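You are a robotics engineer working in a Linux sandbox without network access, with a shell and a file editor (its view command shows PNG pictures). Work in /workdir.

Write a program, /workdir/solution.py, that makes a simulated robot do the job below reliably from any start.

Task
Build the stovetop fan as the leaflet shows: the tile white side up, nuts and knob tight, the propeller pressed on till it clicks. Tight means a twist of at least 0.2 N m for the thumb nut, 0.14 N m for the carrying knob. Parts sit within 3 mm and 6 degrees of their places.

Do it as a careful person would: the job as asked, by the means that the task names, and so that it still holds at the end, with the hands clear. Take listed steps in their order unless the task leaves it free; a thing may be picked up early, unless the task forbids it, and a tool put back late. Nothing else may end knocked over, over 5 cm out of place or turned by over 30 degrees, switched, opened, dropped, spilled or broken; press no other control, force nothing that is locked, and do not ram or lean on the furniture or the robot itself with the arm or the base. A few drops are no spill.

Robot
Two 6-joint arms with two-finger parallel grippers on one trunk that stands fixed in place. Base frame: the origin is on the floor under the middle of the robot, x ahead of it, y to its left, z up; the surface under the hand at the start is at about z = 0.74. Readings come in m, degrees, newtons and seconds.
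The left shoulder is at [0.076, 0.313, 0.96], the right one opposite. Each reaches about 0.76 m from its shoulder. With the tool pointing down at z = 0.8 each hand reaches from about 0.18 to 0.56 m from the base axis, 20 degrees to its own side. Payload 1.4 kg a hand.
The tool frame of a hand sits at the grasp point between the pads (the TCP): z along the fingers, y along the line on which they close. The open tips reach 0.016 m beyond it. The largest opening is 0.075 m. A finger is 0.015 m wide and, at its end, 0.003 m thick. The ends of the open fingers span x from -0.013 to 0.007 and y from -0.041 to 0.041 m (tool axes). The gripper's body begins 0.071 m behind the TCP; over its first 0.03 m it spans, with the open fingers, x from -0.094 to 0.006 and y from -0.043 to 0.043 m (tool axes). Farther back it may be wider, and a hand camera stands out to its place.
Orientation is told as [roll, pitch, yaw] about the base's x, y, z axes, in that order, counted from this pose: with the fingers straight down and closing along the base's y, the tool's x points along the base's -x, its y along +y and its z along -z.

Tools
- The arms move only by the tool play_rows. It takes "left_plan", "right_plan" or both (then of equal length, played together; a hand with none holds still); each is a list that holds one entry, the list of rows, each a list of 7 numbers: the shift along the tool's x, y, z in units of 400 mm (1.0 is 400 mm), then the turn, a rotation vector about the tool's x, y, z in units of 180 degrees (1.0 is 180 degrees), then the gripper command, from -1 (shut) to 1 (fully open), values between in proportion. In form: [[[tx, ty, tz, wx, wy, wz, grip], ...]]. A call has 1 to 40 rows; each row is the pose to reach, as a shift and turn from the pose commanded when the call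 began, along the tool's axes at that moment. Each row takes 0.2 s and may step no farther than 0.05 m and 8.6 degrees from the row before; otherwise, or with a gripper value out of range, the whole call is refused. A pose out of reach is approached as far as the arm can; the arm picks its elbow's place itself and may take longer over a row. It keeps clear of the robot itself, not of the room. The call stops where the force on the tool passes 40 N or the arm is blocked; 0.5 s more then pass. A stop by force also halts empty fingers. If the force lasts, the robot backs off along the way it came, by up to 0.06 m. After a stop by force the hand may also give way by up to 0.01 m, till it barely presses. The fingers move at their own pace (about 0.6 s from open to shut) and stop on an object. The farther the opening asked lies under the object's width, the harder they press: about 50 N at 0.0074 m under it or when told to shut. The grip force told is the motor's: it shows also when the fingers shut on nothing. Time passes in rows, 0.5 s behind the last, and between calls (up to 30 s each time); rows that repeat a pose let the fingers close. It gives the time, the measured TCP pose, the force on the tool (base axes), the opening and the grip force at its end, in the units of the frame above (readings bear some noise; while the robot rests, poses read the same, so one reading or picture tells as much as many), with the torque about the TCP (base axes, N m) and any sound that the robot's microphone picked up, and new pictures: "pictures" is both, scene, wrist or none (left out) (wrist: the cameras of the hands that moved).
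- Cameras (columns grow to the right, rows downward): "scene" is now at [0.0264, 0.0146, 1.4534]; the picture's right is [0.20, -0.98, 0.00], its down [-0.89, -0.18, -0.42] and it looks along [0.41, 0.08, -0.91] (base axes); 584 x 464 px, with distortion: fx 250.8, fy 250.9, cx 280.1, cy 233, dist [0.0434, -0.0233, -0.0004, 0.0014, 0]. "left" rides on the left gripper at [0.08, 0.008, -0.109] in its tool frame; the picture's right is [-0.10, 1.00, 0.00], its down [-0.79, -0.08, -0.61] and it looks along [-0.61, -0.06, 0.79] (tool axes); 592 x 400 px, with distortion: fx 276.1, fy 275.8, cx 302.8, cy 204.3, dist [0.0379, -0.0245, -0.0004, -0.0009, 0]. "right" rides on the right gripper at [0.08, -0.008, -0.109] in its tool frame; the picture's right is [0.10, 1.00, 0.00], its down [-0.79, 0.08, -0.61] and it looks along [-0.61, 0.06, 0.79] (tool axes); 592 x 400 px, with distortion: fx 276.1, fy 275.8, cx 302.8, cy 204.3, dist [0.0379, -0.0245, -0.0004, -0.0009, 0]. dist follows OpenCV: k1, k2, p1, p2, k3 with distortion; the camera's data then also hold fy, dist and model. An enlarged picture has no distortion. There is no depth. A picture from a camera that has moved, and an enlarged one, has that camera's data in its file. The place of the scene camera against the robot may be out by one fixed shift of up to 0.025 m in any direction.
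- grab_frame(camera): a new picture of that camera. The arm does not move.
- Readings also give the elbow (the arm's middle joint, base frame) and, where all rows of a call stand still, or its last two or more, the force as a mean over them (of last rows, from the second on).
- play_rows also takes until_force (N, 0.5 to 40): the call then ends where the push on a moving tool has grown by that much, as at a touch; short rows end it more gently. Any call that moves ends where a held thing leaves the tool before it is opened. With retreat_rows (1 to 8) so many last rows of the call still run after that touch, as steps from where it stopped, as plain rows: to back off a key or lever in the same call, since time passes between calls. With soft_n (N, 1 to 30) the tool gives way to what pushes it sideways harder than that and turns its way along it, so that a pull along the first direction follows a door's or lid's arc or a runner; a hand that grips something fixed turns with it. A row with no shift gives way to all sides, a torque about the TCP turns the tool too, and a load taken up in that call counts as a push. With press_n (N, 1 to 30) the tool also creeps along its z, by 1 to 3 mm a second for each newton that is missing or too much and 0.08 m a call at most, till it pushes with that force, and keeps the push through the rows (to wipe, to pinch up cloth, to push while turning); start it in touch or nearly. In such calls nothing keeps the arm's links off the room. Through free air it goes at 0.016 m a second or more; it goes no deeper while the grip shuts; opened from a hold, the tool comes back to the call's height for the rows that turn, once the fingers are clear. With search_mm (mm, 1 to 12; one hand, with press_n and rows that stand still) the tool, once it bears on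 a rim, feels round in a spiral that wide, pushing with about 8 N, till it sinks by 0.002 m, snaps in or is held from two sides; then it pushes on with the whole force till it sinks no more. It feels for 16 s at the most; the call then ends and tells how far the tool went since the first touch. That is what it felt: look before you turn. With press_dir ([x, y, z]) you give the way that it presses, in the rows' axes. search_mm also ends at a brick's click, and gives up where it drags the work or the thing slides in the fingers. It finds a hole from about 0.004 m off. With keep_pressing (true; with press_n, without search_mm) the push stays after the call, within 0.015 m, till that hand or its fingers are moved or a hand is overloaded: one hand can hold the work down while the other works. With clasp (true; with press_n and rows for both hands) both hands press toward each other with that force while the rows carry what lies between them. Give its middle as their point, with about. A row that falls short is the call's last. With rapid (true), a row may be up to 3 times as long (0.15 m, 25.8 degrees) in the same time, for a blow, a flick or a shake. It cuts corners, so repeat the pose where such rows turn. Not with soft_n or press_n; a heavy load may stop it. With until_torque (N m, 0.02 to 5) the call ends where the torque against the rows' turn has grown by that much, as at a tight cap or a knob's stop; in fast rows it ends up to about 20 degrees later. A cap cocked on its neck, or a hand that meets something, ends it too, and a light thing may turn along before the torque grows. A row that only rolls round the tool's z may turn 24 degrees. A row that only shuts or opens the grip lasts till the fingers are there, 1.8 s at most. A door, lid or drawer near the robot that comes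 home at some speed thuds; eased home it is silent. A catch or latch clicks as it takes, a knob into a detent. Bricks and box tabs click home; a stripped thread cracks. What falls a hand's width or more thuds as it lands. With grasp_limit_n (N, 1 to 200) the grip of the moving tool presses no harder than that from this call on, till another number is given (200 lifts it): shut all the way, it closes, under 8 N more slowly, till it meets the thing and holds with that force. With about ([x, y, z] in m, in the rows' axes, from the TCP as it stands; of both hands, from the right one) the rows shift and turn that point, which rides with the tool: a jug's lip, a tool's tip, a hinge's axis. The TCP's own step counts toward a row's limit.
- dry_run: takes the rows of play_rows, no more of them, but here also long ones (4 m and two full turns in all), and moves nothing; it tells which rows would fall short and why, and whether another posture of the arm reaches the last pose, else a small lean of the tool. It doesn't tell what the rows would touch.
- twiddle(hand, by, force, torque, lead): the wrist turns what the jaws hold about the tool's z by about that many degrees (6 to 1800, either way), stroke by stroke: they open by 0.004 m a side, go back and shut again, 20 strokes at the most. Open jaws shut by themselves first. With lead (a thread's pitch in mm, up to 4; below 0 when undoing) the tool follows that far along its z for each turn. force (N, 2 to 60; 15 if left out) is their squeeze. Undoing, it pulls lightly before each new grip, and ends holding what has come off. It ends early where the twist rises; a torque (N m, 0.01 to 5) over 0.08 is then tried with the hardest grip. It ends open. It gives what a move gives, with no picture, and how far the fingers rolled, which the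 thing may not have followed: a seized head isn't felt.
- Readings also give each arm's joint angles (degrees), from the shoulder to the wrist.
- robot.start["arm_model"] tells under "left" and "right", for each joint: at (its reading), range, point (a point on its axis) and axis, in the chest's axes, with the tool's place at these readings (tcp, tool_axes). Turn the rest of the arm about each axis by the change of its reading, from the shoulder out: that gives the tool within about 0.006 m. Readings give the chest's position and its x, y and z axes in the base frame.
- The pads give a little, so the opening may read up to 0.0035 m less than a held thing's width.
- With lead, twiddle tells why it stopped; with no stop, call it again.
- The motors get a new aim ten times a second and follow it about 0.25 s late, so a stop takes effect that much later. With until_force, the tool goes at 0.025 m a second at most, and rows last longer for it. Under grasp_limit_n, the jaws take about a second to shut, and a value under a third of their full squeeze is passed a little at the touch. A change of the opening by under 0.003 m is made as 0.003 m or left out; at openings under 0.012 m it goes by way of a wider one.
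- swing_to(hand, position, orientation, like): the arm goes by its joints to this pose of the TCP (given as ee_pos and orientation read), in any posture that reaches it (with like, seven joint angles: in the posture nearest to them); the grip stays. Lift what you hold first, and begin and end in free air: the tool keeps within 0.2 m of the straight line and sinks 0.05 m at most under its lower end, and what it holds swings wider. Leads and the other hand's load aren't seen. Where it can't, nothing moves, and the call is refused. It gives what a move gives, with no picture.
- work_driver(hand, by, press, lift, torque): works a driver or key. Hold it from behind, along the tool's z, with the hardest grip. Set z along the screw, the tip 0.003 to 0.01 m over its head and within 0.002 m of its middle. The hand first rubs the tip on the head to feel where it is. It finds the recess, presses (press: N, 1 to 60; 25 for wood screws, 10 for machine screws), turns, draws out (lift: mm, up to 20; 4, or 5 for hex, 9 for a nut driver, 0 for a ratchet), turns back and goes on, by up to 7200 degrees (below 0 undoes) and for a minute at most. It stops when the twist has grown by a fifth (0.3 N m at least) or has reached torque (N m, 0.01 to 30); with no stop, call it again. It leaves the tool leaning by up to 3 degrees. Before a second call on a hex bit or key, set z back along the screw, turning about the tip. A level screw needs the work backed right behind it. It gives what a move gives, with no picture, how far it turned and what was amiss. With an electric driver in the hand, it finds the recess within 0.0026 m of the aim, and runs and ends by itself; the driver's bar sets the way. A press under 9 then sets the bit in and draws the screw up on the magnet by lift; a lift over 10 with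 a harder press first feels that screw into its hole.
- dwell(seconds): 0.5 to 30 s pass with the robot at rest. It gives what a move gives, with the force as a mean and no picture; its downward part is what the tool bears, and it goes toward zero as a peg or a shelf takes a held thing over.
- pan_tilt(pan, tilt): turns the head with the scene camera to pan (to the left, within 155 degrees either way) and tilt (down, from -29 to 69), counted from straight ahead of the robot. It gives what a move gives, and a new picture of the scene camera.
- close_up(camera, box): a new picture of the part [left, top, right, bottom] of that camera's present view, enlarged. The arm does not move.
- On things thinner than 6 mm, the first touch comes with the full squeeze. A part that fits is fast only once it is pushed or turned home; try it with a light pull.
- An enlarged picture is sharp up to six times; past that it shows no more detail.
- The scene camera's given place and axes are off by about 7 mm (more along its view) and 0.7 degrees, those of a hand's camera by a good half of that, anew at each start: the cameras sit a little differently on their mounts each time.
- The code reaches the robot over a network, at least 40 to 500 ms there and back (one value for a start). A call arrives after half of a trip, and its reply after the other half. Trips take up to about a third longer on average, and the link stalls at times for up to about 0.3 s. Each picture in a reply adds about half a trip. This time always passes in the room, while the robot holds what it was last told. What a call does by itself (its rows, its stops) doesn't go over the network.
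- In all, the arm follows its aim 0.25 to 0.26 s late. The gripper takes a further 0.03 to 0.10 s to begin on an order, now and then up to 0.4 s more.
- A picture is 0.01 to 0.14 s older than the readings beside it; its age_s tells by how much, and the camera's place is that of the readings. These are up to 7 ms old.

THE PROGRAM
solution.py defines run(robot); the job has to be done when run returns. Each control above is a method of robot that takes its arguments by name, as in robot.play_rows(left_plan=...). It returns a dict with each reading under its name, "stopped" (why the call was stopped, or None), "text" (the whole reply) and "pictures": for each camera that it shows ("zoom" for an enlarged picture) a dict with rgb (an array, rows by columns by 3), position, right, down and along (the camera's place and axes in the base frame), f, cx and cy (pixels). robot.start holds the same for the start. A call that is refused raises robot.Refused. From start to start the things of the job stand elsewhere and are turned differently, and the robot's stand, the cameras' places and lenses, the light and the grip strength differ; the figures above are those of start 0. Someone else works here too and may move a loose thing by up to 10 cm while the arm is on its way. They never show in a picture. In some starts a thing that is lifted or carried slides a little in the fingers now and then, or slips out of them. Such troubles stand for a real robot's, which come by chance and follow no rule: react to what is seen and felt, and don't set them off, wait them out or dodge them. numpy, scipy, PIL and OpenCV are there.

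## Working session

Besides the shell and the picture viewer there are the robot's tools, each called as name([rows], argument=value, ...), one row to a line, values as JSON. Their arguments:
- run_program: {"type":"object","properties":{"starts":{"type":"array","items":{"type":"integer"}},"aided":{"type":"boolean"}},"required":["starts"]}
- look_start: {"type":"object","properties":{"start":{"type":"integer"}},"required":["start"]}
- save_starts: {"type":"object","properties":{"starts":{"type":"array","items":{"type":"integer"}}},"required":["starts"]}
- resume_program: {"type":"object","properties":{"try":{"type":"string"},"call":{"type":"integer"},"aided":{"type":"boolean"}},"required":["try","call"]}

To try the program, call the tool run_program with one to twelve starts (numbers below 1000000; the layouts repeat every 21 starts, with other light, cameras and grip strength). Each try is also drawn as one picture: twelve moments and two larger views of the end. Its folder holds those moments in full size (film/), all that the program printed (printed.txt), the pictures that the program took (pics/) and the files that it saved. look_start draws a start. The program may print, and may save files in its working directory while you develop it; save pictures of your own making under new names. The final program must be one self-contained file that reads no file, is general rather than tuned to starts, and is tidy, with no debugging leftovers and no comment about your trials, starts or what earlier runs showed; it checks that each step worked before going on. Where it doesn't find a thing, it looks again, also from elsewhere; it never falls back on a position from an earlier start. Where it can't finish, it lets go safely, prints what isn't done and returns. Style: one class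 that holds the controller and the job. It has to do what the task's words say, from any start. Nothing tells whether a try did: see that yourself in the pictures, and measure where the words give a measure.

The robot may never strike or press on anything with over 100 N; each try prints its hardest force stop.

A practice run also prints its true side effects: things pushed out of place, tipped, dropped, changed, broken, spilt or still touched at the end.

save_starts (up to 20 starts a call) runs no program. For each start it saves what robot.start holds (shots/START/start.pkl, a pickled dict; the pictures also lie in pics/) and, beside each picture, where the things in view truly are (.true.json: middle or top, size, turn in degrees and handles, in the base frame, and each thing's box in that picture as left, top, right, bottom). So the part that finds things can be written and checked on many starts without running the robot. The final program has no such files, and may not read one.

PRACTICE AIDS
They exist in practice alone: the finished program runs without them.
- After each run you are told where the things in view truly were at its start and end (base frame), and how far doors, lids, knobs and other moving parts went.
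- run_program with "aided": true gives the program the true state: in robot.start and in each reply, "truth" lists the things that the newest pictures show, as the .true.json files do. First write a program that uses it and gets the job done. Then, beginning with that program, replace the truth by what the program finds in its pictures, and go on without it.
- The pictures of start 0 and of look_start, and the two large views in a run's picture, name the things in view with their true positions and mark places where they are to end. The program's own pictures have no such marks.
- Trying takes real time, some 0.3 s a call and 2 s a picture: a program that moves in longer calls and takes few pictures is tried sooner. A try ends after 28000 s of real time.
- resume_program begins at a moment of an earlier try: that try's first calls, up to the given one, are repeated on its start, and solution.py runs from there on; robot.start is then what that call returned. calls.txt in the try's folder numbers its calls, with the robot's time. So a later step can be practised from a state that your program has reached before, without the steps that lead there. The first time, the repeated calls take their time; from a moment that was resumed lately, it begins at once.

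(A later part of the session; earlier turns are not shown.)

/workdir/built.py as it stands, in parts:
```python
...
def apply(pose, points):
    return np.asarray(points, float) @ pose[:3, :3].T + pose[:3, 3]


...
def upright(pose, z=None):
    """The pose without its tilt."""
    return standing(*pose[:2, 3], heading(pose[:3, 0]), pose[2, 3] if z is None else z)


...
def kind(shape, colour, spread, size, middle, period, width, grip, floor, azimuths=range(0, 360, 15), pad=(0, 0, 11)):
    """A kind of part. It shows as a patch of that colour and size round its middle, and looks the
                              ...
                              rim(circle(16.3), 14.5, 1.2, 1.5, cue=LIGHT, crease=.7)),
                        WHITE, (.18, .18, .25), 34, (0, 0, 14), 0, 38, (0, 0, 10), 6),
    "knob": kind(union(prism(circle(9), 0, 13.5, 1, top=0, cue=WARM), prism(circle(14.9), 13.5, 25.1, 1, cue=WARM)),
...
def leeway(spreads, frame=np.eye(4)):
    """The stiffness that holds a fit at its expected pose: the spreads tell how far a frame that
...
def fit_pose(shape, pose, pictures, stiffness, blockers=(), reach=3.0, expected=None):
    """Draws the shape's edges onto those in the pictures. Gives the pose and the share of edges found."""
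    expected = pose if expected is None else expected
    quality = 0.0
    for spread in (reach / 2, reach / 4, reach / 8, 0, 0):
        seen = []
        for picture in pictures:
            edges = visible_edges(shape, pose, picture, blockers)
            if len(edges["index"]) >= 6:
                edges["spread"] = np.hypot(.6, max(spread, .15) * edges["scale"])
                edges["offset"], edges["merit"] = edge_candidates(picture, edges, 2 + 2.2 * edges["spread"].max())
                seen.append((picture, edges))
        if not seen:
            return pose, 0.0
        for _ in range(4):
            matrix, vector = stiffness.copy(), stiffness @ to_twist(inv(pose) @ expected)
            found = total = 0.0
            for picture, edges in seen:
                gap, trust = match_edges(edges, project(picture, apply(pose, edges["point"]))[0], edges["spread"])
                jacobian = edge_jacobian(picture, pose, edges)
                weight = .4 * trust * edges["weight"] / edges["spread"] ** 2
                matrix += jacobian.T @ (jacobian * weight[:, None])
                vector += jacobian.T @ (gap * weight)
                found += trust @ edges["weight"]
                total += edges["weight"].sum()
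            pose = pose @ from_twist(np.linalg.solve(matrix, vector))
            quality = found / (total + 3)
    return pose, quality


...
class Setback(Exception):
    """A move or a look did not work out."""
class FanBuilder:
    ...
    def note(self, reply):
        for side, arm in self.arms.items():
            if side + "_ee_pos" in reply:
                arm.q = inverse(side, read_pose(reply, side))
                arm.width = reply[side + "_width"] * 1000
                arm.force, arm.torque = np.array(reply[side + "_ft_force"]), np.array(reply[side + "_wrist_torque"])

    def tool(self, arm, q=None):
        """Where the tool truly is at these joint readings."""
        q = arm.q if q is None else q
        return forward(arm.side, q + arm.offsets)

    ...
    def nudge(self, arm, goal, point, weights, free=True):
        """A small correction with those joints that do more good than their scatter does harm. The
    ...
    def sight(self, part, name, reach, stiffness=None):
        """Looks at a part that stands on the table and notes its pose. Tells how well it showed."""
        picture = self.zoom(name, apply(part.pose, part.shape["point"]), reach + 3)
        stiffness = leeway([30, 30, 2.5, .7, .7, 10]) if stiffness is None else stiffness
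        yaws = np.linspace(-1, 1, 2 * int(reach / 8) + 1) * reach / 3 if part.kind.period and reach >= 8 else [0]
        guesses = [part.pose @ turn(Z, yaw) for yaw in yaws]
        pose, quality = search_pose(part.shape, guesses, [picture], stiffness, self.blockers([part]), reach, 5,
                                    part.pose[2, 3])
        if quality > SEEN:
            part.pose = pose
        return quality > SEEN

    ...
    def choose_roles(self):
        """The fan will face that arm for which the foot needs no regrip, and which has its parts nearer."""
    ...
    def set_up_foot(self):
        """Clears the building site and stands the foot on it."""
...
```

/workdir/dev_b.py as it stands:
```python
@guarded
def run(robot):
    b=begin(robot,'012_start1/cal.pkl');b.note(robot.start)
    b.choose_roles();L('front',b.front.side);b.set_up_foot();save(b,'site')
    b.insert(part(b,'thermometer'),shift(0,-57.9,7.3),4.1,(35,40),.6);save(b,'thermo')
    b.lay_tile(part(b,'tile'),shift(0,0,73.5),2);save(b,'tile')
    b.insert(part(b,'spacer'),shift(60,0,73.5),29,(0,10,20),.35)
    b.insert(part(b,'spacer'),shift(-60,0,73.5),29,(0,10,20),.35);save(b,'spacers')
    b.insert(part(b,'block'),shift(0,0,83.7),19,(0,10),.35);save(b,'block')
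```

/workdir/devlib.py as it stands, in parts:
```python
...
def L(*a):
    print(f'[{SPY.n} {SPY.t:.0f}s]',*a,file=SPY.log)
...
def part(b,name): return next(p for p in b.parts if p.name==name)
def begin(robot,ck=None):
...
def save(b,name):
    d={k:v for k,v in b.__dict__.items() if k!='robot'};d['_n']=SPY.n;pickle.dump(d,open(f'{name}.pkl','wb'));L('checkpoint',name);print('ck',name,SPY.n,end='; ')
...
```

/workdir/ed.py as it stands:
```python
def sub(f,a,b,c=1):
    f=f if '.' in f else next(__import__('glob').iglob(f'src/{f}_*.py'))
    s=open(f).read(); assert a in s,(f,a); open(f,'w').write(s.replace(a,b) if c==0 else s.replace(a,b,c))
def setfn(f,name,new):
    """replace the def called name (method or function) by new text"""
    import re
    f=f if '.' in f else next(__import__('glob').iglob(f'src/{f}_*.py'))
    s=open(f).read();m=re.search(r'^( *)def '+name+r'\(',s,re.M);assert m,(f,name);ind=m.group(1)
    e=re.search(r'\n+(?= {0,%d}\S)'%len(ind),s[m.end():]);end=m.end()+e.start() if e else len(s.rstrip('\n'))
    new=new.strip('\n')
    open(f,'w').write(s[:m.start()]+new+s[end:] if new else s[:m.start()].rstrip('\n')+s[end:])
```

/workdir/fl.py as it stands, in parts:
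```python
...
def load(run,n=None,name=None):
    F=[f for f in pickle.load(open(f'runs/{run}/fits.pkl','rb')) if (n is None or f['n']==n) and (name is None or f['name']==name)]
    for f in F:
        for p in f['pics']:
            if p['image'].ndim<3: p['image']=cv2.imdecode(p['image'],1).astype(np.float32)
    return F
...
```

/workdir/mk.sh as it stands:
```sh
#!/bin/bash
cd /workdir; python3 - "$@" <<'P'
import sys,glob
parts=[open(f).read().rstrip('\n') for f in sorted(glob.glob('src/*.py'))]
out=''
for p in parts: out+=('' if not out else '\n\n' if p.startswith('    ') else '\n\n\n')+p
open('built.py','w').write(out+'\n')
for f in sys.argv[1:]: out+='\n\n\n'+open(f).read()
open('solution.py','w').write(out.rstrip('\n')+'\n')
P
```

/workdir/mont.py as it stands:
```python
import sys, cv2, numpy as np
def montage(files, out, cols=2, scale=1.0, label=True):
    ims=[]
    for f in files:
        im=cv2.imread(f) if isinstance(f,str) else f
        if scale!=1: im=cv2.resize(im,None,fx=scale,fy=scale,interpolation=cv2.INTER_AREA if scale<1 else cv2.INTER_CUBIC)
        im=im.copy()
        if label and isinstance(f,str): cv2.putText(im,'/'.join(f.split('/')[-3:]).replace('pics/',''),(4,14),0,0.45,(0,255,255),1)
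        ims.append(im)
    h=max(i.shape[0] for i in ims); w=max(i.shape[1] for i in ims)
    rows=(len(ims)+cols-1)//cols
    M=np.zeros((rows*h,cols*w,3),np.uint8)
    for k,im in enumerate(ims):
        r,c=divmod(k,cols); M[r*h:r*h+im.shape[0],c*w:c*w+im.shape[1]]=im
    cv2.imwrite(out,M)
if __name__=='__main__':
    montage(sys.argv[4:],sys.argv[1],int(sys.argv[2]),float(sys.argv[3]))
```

```bash
cd /workdir; cut -c1-210 runs/029_start1/log.txt | tail -42
```

```text
[101 188s]     mv r  d [-2.2  2.6 -0.5 -1.8 -5.7 -8.4] err [ 0.02  0.21 -0.07  0.15 -0.02  0.39] mm [-0.9  0.3 -1.7] F [ 0.4 -0.8  0.4] sag [ 0.1  0.   0.2  0.  -0.   0.1]
[102 188s]   fit thermometer q=0.73 at [ 557.03 -149.47  738.27] yaw 19.7 tilt 0.3 d [-0.08  1.22 -0.14  0.04 -0.03  6.38]
[103 191s]     mv r  d [-0.4  7.  -3.6 -2.7 -3.8 -6.2] err [ 0.08 -0.16  0.7  -0.36  0.16  0.11] mm [-2.6 -0.4 -1.7] F [-1.4 -0.8 -0.1] sag [ 0.1  0.   0.2  0.  -0.   0.1]
[104 191s]   fit thermometer q=0.80 at [ 555.57 -149.21  738.79] yaw 19.2 tilt 0.2 d [-1.29  0.73  0.53  0.02  0.21 -0.52]
[105 193s]     mv r  d [ 0.   0.  -0.3  0.   0.   0.3] err [-0.02  0.15 -0.02  0.24 -0.08 -0.08] mm [-1.2 -0.3 -1.6] F [-0.4 -0.2 -0.6] sag [ 0.1  0.   0.2  0.  -0.   0.1]
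[106 193s]   fit thermometer q=0.79 at [ 555.46 -149.15  738.96] yaw 14.5 tilt 0.2 d [-0.08  0.09  0.18  0.01 -0.08 -4.74]
[107 195s]     mv r  d [ 0.5  0.  -0.5  0.   2.6  4.6] err [-0.01  0.13  0.23 -0.1   0.15 -0.39] mm [-1.2 -1.2 -2.3] F [ 0.4 -0.2  0.2] sag [ 0.1  0.   0.2  0.  -0.   0.1]
[108 195s]   fit thermometer q=0.79 at [ 555.48 -147.81  738.91] yaw 25.7 tilt 0.2 d [ 0.35  1.29 -0.05 -0.02  0.03 11.21]
[109 199s]     mv r  d [ -1.2   0.    0.   -0.2  -6.7 -10.1] err [-0.01  0.13 -0.24 -0.13  0.06 -0.02] mm [1.6 0.2 0.4] F [-1.5  0.6 -0.4] sag [ 0.1  0.   0.2  0.  -0.   0.1]
[110 199s]   fit thermometer q=0.81 at [ 555.77 -149.43  738.83] yaw 26.7 tilt 0.1 d [-0.44 -1.59 -0.09  0.08  0.04  1.  ]
[112 201s]   fit thermometer q=0.79 at [ 555.83 -147.94  738.67] yaw 25.2 tilt 0.3 d [ 1.65  0.75  0.01  0.67  0.42 -0.24]
[113 203s] play_rows {} -> stopped in row 5 (right hand): the held thing left the tool; the commanded pose is now the measured one
[113 203s] Traceback (most recent call last):
  File "solution.py", line 1433, in run
    try: f(robot)
         ~^^^^^^^
  File "solution.py", line 1467, in run
    b.insert(part(b,'thermometer'),shift(0,-57.9,7.3),4.1,(35,40),.6);save(b,'thermo')
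    ~~~~~~~~^^^^^^^^^^^^^^^^^^^^^^^^^^^^^^^^^^^^^^^^^^^^^^^^^^^^^^^^^
  File "solution.py", line 1321, in insert
    arm = self.bring(part, seat, rise, tilts)
  File "solution.py", line 1314, in bring
    way = self.fetch(part, list(wanted))
  File "solution.py", line 1114, in fetch
    self.pick(part, ways[0])
    ~~~~~~~~~^^^^^^^^^^^^^^^
  File "solution.py", line 1458, in pick
    L('PICK',p.name,tuple(way),p.pose[:2,3]);return _pick(s,p,way)
                                                    ~~~~~^^^^^^^^^
  File "solution.py", line 1145, in pick
    self.slide(arm, shift(z=40) @ self.tool(arm) @ shift(z=-10))
    ~~~~~~~~~~^^^^^^^^^^^^^^^^^^^^^^^^^^^^^^^^^^^^^^^^^^^^^^^^^^
  File "solution.py", line 814, in slide
    self.follow(arm, self.line(arm, self.tool(arm), goal), pace, free)
    ~~~~~~~~~~~^^^^^^^^^^^^^^^^^^^^^^^^^^^^^^^^^^^^^^^^^^^^^^^^^^^^^^^
  File "solution.py", line 1409, in follow
    q0=arm.q;r=_follow(s,arm,path,*a,**k);e=arm.q-path[-1]
               ~~~~~~~^^^^^^^^^^^^^^^^^^^
  File "solution.py", line 802, in follow
    raise Setback(f"the {arm.side} arm was stopped")
<run_path>.Setback: the right arm was stopped
```

View /workdir/runs/029_start1/film.png

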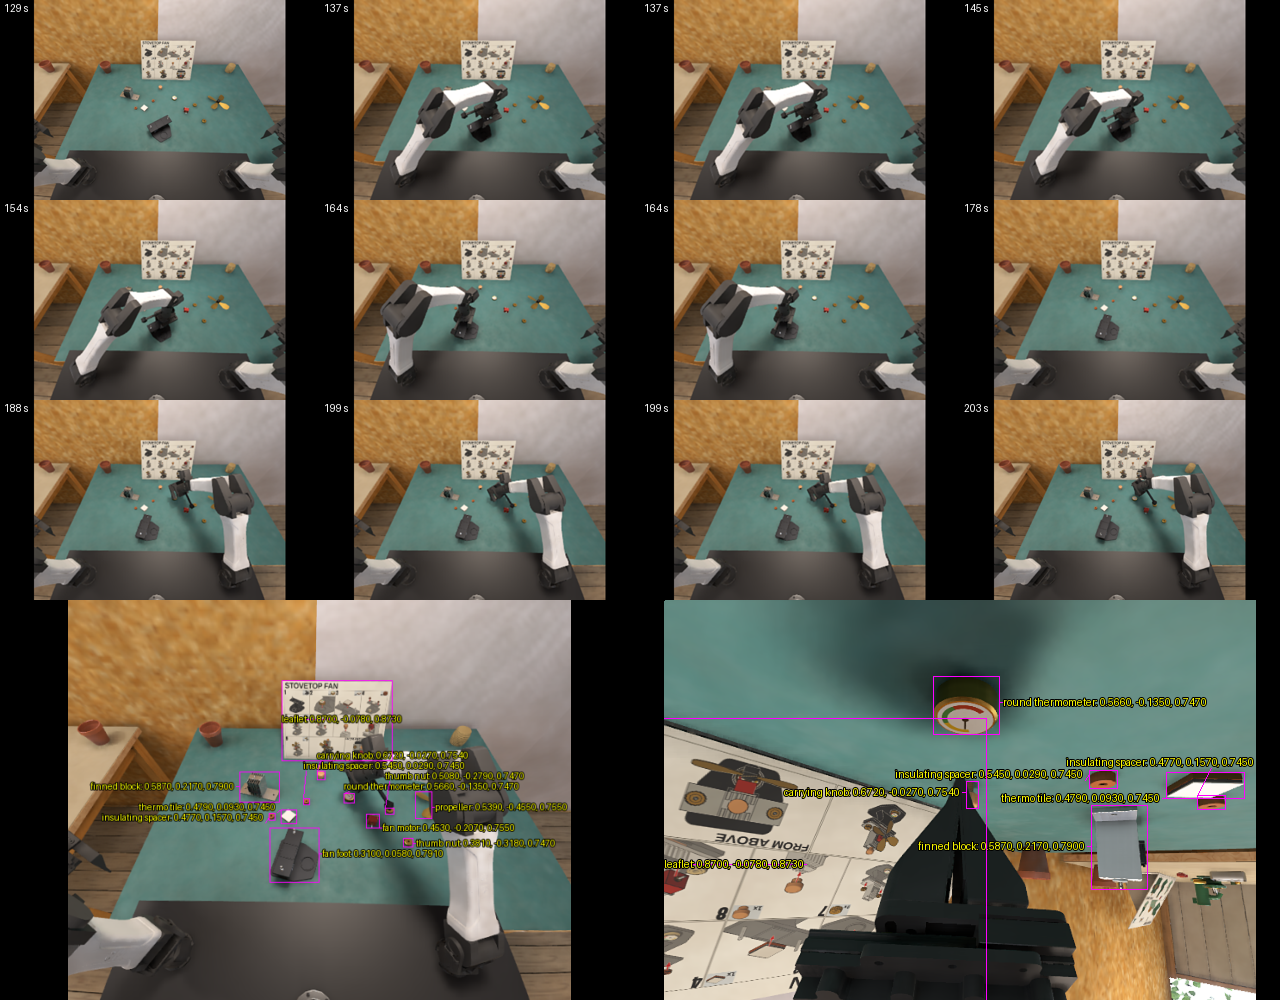

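```bash
cd /workdir && ls runs/029_start1/fits | tail -5; python3 mont.py tmp/m.png 2 1 runs/029_start1/fits/0110_* runs/029_start1/fits/0112_*; grep PICK runs/029_start1/log.txt; python3 -c "
import pickle
for k in pickle.load(open('runs/029_start1/kd.pkl','rb'))[-4:]: print(k[0],k[4],k[6:])"
```

```text
0104_thermometer0.jpg
0106_thermometer0.jpg
0108_thermometer0.jpg
0110_thermometer0.jpg
0112_thermometer0.jpg
[70 0s] PICK foot ('left', 0, 0) [318.75 -25.07]
[96 172s] PICK thermometer ('right', 15, 35) [ 557.44 -146.73]
    L('PICK',p.name,tuple(way),p.pose[:2,3]);return _pick(s,p,way)
107 [ 0.4 -0.2  0.2] ('', 0.0, 68.0)
109 [-1.5  0.6 -0.4] ('', 0.1, 68.0)
111 [-0.5  0.9 -1.4] ('', 58.1, 35.5)
113 [ 1.1  0.5 -2.9] ('thermometer', 44.1, 0.0)
```

View /workdir/tmp/m.png

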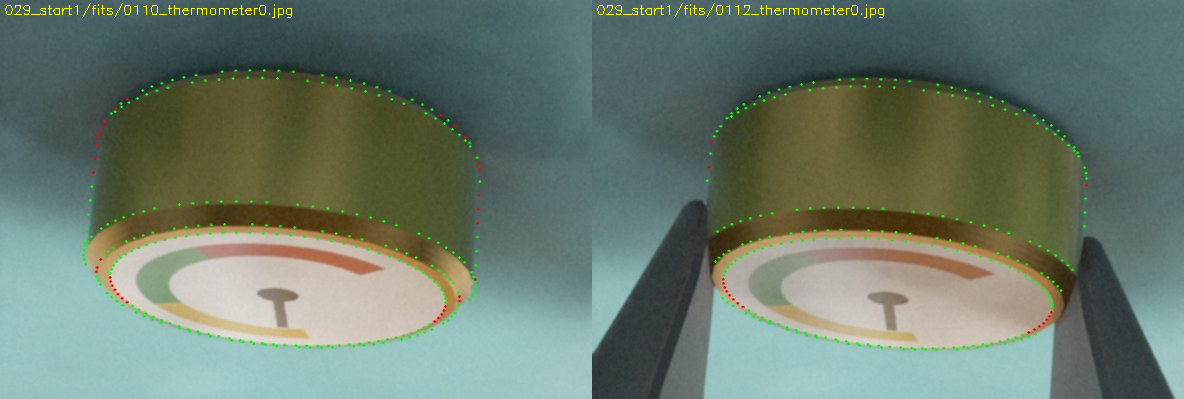

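```bash
cd /workdir && python3 - <<'E'
from ed import *
sub('c','0, 38, (0, 0, 10), 6),','0, 38, (0, 0, 9), 3.2),')
sub('l','''leeway([30, 30, 2.5, .7, .7, 10]) if''','''leeway([30, 30, 2.5, .7, .7, 10 if part.kind.period else .01]) if''')
sub('m','''        for _ in range(4):
            if not self.sight(part, arm.side, 3):
                raise Setback(f"the {part.name} is not between the fingers")
            goal = upright(part.pose) @ hold
            if np.linalg.norm(apply(goal, kind.pad) - apply(self.tool(arm), kind.pad)) < 1.5 + way.tilt / 40:
                break
            self.nudge(arm, goal, kind.pad, np.diag([1, 1, 1, .7, .7, .7]), False)
''','''        for attempt in range(8):
            if not self.sight(part, arm.side, 3):
                raise Setback(f"the {part.name} is not between the fingers")
            goal = upright(part.pose) @ hold
            miss = (apply(goal, kind.pad) - apply(self.tool(arm), kind.pad)) * [1, 1, 2]
            if np.linalg.norm(miss) < 1.8 + attempt / 5 + kind.size / 100:
                break
            self.nudge(arm, goal, kind.pad, np.diag([1, 1, 2, .7, .7, .7]), False)
''')
sub('dev_b.py',"b=begin(robot,'012_start1/cal.pkl');b.note(robot.start)\n    b.choose_roles();L('front',b.front.side);b.set_up_foot();save(b,'site')","b=begin(robot,'029_start1/site.pkl');b.note(robot.start)")
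E
./mk.sh devlib.py dev_b.py
```

```text
(no output)
```

resume_program(try="029_start1", call=96)

```text
start 1: the program ran to its end; ended at 347 s after 158 calls; force stops 0; side effects: fan gauge is still touched; picture: runs/030_start1/film.png
truly, at the start (base frame, m): fan foot middle [0.314, -0.025, 0.791], turned -60.0 degrees; round thermometer middle [0.57, -0.135, 0.747], turned -151.0 degrees; thermo tile middle [0.479, 0.093, 0.745], turned -38.0 degrees; finned block middle [0.587, 0.217, 0.79], turned -105.0 degrees; fan motor middle [0.453, -0.207, 0.755], turned -101.0 degrees; insulating spacer middle [0.545, 0.029, 0.745], turned 3.0 degrees; insulating spacer middle [0.477, 0.157, 0.745], turned 69.0 degrees; thumb nut middle [0.508, -0.279, 0.747], turned -176.0 degrees; thumb nut middle [0.381, -0.318, 0.747], turned 40.0 degrees; carrying knob middle [0.672, -0.027, 0.754], turned -23.0 degrees; propeller middle [0.539, -0.455, 0.755], turned 47.0 degrees
truly, at the end (base frame, m): fan foot middle [0.31, 0.058, 0.791], turned -14.0 degrees; round thermometer middle [0.301, 0.02, 0.759], turned -111.0 degrees; thermo tile middle [0.479, 0.093, 0.745], turned -38.0 degrees; finned block middle [0.587, 0.217, 0.79], turned -105.0 degrees; fan motor middle [0.453, -0.207, 0.755], turned -101.0 degrees; insulating spacer middle [0.545, 0.029, 0.745], turned 3.0 degrees; insulating spacer middle [0.477, 0.157, 0.745], turned 69.0 degrees; thumb nut middle [0.508, -0.279, 0.747], turned -176.0 degrees; carrying knob middle [0.672, -0.027, 0.754], turned -23.0 degrees; propeller middle [0.539, -0.455, 0.755], turned 47.0 degrees
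EXC Setback('the thermometer does not come to rest over its place')
```

```bash
cd /workdir; grep -v "  fit th" runs/030_start1/log.txt | cut -c1-190 | sed -n '8,62p'
```

```text
[112 212s]   fit foot q=0.64 at [305.64  68.4  742.95] yaw -14.9 tilt 0.6 d [ 1.86  0.59  4.73  0.9   0.49 -0.06]
[112 212s]   fit foot q=0.64 at [305.62  68.39 742.96] yaw -14.9 tilt 0.6 d [ 1.86  0.57  4.74  0.89  0.49 -0.08]
[112 212s] WATCH thermometer [-2.74 -0.82 22.22] tilt [-0.3  1.3] yaw 59.9 w 36.0 q 0.79
[113 216s]     mv r thermometer d [-0.8  2.   1.3 -4.3 -1.1 -0.2] err [ 0.14  0.31 -0.15  0.57  0.35  0.03] mm [-1.2 -1.6 -2.5] F [ 2.   0.5 -0.7] sag [0.1 0.5 0.1 0.1 0.  0.1]
[115 216s]   fit foot q=0.65 at [306.8   67.72 743.21] yaw -15.1 tilt 0.8 d [ 1.31 -0.33  0.25  0.19 -0.04 -0.11]
[115 216s] WATCH thermometer [-2.08 -2.64  5.86] tilt [-0.1  1. ] yaw 59.9 w 36.0 q 0.79
[116 218s]     mv r thermometer d [ 0.   0.9  0.  -2.1  0.7  1.8] err [-0.09 -0.24 -0.19  0.49  0.12 -0.32] mm [ 1.2 -0.5  1.5] F [ 0.7 -0.1  0.3] sag [0.1 0.5 0.1 0.2 0.1 0. ]
[118 218s]   fit foot q=0.60 at [307.11  67.97 742.81] yaw -15.2 tilt 0.8 d [ 0.23  0.32 -0.4  -0.04  0.08 -0.12]
[118 218s] WATCH thermometer [1.51 1.24 5.77] tilt [-0.4 -0.1] yaw 58.2 w 36.0 q 0.76
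[119 221s]     mv r thermometer d [ 0.   0.5  0.  -0.5  0.   1.1] err [-0.12  0.03 -0.15  0.34 -0.07 -0.18] mm [ 0.5 -0.7 -0.2] F [ 0.   1.7 -1. ] sag [ 0.1  0.5  0.1  0.3  0.1 -0. ]
[121 221s]   fit foot q=0.62 at [307.25  67.93 742.6 ] yaw -15.2 tilt 0.8 d [ 0.15 -0.01 -0.21 -0.01 -0.03  0.01]
[121 221s] WATCH thermometer [0.61 1.27 3.81] tilt [ 0.2 -0.2] yaw 57.3 w 36.0 q 0.78
[122 224s]     mv r thermometer d [ 0.   0.   0.  -0.2  0.   0. ] err [ 0.01  0.07 -0.12  0.13 -0.03 -0.07] mm [ 0.   0.1 -0.2] F [ 0.2  0.1 -0.1] sag [ 0.1  0.5  0.1  0.4  0.1 -0. ]
[124 224s]   fit foot q=0.61 at [306.57  68.27 742.54] yaw -15.1 tilt 0.7 d [-0.74  0.16 -0.06 -0.04 -0.    0.09]
[124 224s] WATCH thermometer [0.9  1.65 4.03] tilt [ 0.1 -0.2] yaw 57.3 w 36.0 q 0.78
[125 227s]     mv r thermometer d [0.  1.9 0.  0.  0.  0. ] err [-0.13 -1.39 -0.13 -0.6  -0.17 -0.12] mm [ 4.9  5.8 11. ] F [-0.9 -1.6  3.2] sag [ 0.1  0.5  0.1  0.4  0.1 -0. ]
[127 227s]   fit foot q=0.60 at [306.15  67.74 742.03] yaw -15.1 tilt 0.7 d [-0.27 -0.63 -0.51 -0.08  0.1  -0.07]
[127 227s] WATCH thermometer [1.8  3.54 2.94] tilt [-0.  -0.7] yaw 57.4 w 36.0 q 0.79
[128 230s]     mv r thermometer d [ 0.2 -1.5  0.1  2.   0.3  0. ] err [-0.16 -0.14 -0.22 -0.16 -0.18 -0.14] mm [2.1 1.7 2.4] F [-0.9  0.5 -0.4] sag [ 0.1  0.4  0.1  0.3  0.  -0. ]
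[130 230s]   fit foot q=0.65 at [305.88  68.04 742.72] yaw -15.0 tilt 0.8 d [-0.35  0.23  0.69  0.11 -0.08  0.17]
[130 230s] WATCH thermometer [1.22 1.16 9.64] tilt [ 0.  -0.3] yaw 57.2 w 36.0 q 0.77
[131 232s]     mv r thermometer d [ 0.   1.3  0.  -1.2  0.   0.7] err [-0.15  0.05 -0.17  0.37 -0.05 -0.28] mm [ 0.7 -0.9 -0.3] F [-0.8 -0.5 -0.8] sag [ 0.1  0.5  0.1  0.4  0.  -0.1]
[133 232s]   fit foot q=0.62 at [307.01  67.95 742.88] yaw -15.2 tilt 0.8 d [ 1.12  0.2   0.16 -0.02  0.   -0.2 ]
[133 232s] WATCH thermometer [0.41 0.61 3.56] tilt [ 0.4 -0.2] yaw 56.8 w 36.0 q 0.78
[134 235s]     mv r thermometer d [ 0.   0.   0.  -0.4  0.   0. ] err [-0.1   0.11 -0.13  0.36 -0.09 -0.17] mm [ 0.  -0.9 -0.9] F [ 0.1 -0.1 -0.7] sag [ 0.1  0.5  0.1  0.5  0.  -0.1]
[136 235s]   fit foot q=0.62 at [307.15  67.73 742.91] yaw -15.2 tilt 0.7 d [ 0.2  -0.17  0.03 -0.02 -0.02 -0.05]
[136 235s] WATCH thermometer [0.63 0.83 3.67] tilt [ 0.4 -0.3] yaw 56.8 w 36.0 q 0.78
[137 238s]     mv r thermometer d [ 0.   0.   0.  -0.3 -0.4 -1.3] err [ 0.16  0.05 -0.2   0.42  0.24  0.4 ] mm [-0.7  0.2 -0.2] F [-0.3  0.2 -1.2] sag [ 0.1  0.5  0.1  0.6  0.1 -0. ]
[139 238s]   fit foot q=0.61 at [306.37  68.43 743.09] yaw -15.0 tilt 0.7 d [-0.94  0.47  0.18  0.   -0.08  0.19]
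[139 238s] WATCH thermometer [0.61 1.39 3.82] tilt [ 0.2 -0.3] yaw 57.6 w 36.0 q 0.79
[140 241s]     mv r thermometer d [0.  1.8 0.  0.  0.  0. ] err [-0.07 -1.23 -0.08 -0.83 -0.06 -0.04] mm [ 4.8  5.9 10.1] F [-2.9 -1.8  2.4] sag [ 0.1  0.5  0.1  0.6  0.1 -0. ]
[142 241s]   fit foot q=0.60 at [305.96  67.79 742.13] yaw -15.0 tilt 0.7 d [-0.22 -0.74 -0.95 -0.08  0.15  0.05]
[142 241s] WATCH thermometer [1.4  3.11 3.  ] tilt [-0.  -0.8] yaw 57.5 w 36.0 q 0.78
[143 244s]     mv r thermometer d [ 0.2 -1.2 -0.4  2.3  0.4  0. ] err [-0.13  0.06 -1.36  0.5  -0.31 -0.15] mm [4.7 6.1 5.2] F [ 1.6  1.4 -0.2] sag [ 0.1  0.5 -0.2  0.7 -0.  -0. ]
[145 244s]   fit foot q=0.64 at [305.61  68.68 743.03] yaw -14.9 tilt 0.8 d [-0.57  0.78  0.89  0.11 -0.15  0.05]
[145 244s] WATCH thermometer [ 2.73  4.71 11.69] tilt [ 0.  -0.5] yaw 57.6 w 36.0 q 0.75
[146 247s]     mv r thermometer d [ 0.   1.2  0.  -0.3 -0.5 -1.2] err [-0.15  0.02 -0.07  0.16  0.32  0.28] mm [ 1.4 -1.1 -0.2] F [-0.3 -0.4 -1.1] sag [ 0.1  0.5 -0.2  0.8  0.1  0.1]
[148 247s]   fit foot q=0.62 at [306.43  68.49 742.77] yaw -15.0 tilt 0.8 d [ 0.84  0.02 -0.26  0.02  0.09 -0.06]
[148 247s] WATCH thermometer [1.59 1.48 4.34] tilt [0.1 0.5] yaw 58.2 w 36.0 q 0.79
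[149 249s]     mv r thermometer d [ 0.   0.   0.  -0.2  0.   1. ] err [-0.03  0.04 -0.17  0.01  0.01 -0.33] mm [1.  0.5 0.5] F [ 0.6  0.3 -0.9] sag [ 0.1  0.5 -0.2  0.8  0.1 -0. ]
[151 249s]   fit foot q=0.60 at [306.18  68.38 742.74] yaw -15.0 tilt 0.8 d [-0.21 -0.17 -0.03 -0.03 -0.01  0.  ]
[151 249s] WATCH thermometer [1.59 2.88 4.97] tilt [0.3 0.1] yaw 57.6 w 36.0 q 0.78
[152 252s]     mv r thermometer d [0. 2. 0. 0. 0. 0.] err [ 0.03 -1.31 -0.08 -0.84 -0.1  -0.05] mm [ 4.3  6.5 10.7] F [-1.5 -1.9  1.8] sag [ 0.1  0.5 -0.2  0.8  0.1 -0. ]
[154 252s]   fit foot q=0.61 at [305.37  68.52 741.83] yaw -14.9 tilt 0.7 d [-0.82 -0.08 -0.91 -0.06  0.08  0.02]
[154 252s] WATCH thermometer [2.23 4.34 3.04] tilt [ 0.2 -0.1] yaw 57.7 w 36.0 q 0.78
[155 255s]     mv r thermometer d [ 0.1 -2.   1.6  0.5  0.2 -0. ] err [-0.03 -0.33  0.   -0.02  0.06 -0.05] mm [0.9 0.6 2.2] F [ 0.3 -2.4 -0.7] sag [ 0.1  0.4 -0.2  0.8  0.1 -0. ]
[157 255s]   fit foot q=0.68 at [305.51  68.47 742.52] yaw -14.9 tilt 0.7 d [ 0.14 -0.    0.69  0.05 -0.16  0.03]
[157 255s] WATCH thermometer [0.38 0.06 9.49] tilt [ 0.  -0.2] yaw 57.6 w 36.0 q 0.78
[158 258s]     mv r thermometer d [ 0.   1.4  0.  -1.6  0.   0.4] err [-0.13  0.07 -0.15  0.27 -0.08 -0.08] mm [ 0.5 -0.5 -0.3] F [ 0.   0.3 -0.7] sag [ 0.1  0.4 -0.2  0.8  0.1 -0. ]
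[160 258s]   fit foot q=0.61 at [305.96  68.23 742.79] yaw -15.0 tilt 0.7 d [ 0.5  -0.11  0.27 -0.02  0.05 -0.12]
[160 258s] WATCH thermometer [0.48 1.38 2.96] tilt [ 0.2 -0.4] yaw 57.3 w 36.0 q 0.80
[161 261s]     mv r thermometer d [0.  1.7 0.  0.  0.  0. ] err [-0.01 -1.32 -0.17 -0.3  -0.14 -0.1 ] mm [ 3.7  5.4 10.1] F [-1.6 -2.   6.8] sag [ 0.1  0.4 -0.2  0.8  0.1 -0. ]
[163 261s]   fit foot q=0.62 at [305.66  68.35 741.8 ] yaw -15.0 tilt 0.7 d [-0.33  0.03 -0.99 -0.05  0.09  0.07]
[163 261s] WATCH thermometer [0.47 1.63 2.91] tilt [ 0.1 -0.6] yaw 57.2 w 36.0 q 0.77
[164 264s]     mv r thermometer d [ 0.2 -1.  -0.7  2.2  0.4 -0. ] err [-0.09  0.32  0.41 -1.09 -0.33 -0.11] mm [-0.1  0.3 -1.8] F [-0.1 -0.6 -1.6] sag [ 0.1  0.5 -0.1  0.6 -0.  -0. ]
```

```bash
cd /workdir && grep "WATCH" runs/030_start1/log.txt | tail -12 | cut -c1-100; grep "fit th" runs/030_start1/log.txt | sed -n '1,9p' | cut -c1-150; python3 mont.py tmp/m.png 2 1.2 runs/030_start1/fits/0163_* runs/030_start1/fits/0112_foot0.jpg
```

```text
[220 314s] WATCH thermometer [-0.34 -0.75  1.36] tilt [ 0.  -0.2] yaw 57.1 w 35.9 q 0.76
[223 317s] WATCH thermometer [-0.29 -0.74  1.34] tilt [-0.1 -0.2] yaw 57.1 w 35.9 q 0.76
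[226 320s] WATCH thermometer [-0.24 -0.7   1.35] tilt [-0.1 -0.2] yaw 57.1 w 35.9 q 0.78
[229 322s] WATCH thermometer [-0.24 -0.71  1.38] tilt [-0.  -0.2] yaw 57.1 w 35.9 q 0.77
[232 325s] WATCH thermometer [-0.21 -0.72  1.41] tilt [-0.1 -0.1] yaw 57.1 w 35.9 q 0.79
[235 328s] WATCH thermometer [-0.2  -0.69  1.39] tilt [-0.1 -0.2] yaw 57.1 w 35.9 q 0.77
[238 331s] WATCH thermometer [-0.25 -0.94  1.55] tilt [-0.  -0.2] yaw 57.1 w 35.9 q 0.75
[241 333s] WATCH thermometer [-0.15 -0.69  1.41] tilt [-0.1 -0.2] yaw 57.1 w 35.9 q 0.77
[244 336s] WATCH thermometer [-0.28 -0.88  1.52] tilt [-0.  -0.2] yaw 57.1 w 35.9 q 0.75
[247 339s] WATCH thermometer [-0.16 -0.72  1.41] tilt [-0.1 -0.2] yaw 57.1 w 35.9 q 0.77
[250 341s] WATCH thermometer [-0.17 -0.67  1.4 ] tilt [-0.  -0.2] yaw 57.0 w 35.9 q 0.76
[253 344s] WATCH thermometer [-0.21 -0.82  1.44] tilt [-0.  -0.2] yaw 57.1 w 35.9 q 0.76
[100 185s]   fit thermometer q=0.75 at [ 557.43 -149.89  737.45] yaw 5.3 tilt 0.3 d [-0.31 -3.13 -3.96 -0.24  0.17  0.  ]
[102 187s]   fit thermometer q=0.74 at [ 557.54 -149.89  737.86] yaw 5.3 tilt 0.3 d [ 0.11 -0.02  0.41  0.06 -0.14  0.  ]
[104 190s]   fit thermometer q=0.79 at [ 556.77 -148.97  738.14] yaw 5.3 tilt 0.3 d [-0.67  0.99  0.28 -0.03  0.2   0.  ]
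[106 192s]   fit thermometer q=0.78 at [ 556.11 -150.01  738.53] yaw 5.3 tilt 0.4 d [-0.24  0.02  0.59 -0.35  0.3   0.09]
[108 195s]   fit thermometer q=0.80 at [ 548.63 -152.56  779.85] yaw 5.3 tilt 0.9 d [ 0.28  0.08 -0.12  0.01  0.   -0.01]
[112 212s]   fit thermometer q=0.79 at [287.82  12.04 771.85] yaw 45.0 tilt 0.7 d [-0.23 -0.13  0.05 -0.   -0.01 -0.01]
[115 216s]   fit thermometer q=0.79 at [289.03   9.57 759.6 ] yaw 44.8 tilt 0.2 d [-0.2  -0.17  0.11 -0.14 -0.06  0.04]
[118 218s]   fit thermometer q=0.76 at [293.72  12.66 759.2 ] yaw 43.1 tilt 0.9 d [ 0.23  0.09 -0.08 -0.01 -0.11  0.02]
[121 221s]   fit thermometer q=0.78 at [293.    12.91 757.05] yaw 42.2 tilt 1.0 d [ 0.12  0.05 -0.05  0.02 -0.   -0.01]
```

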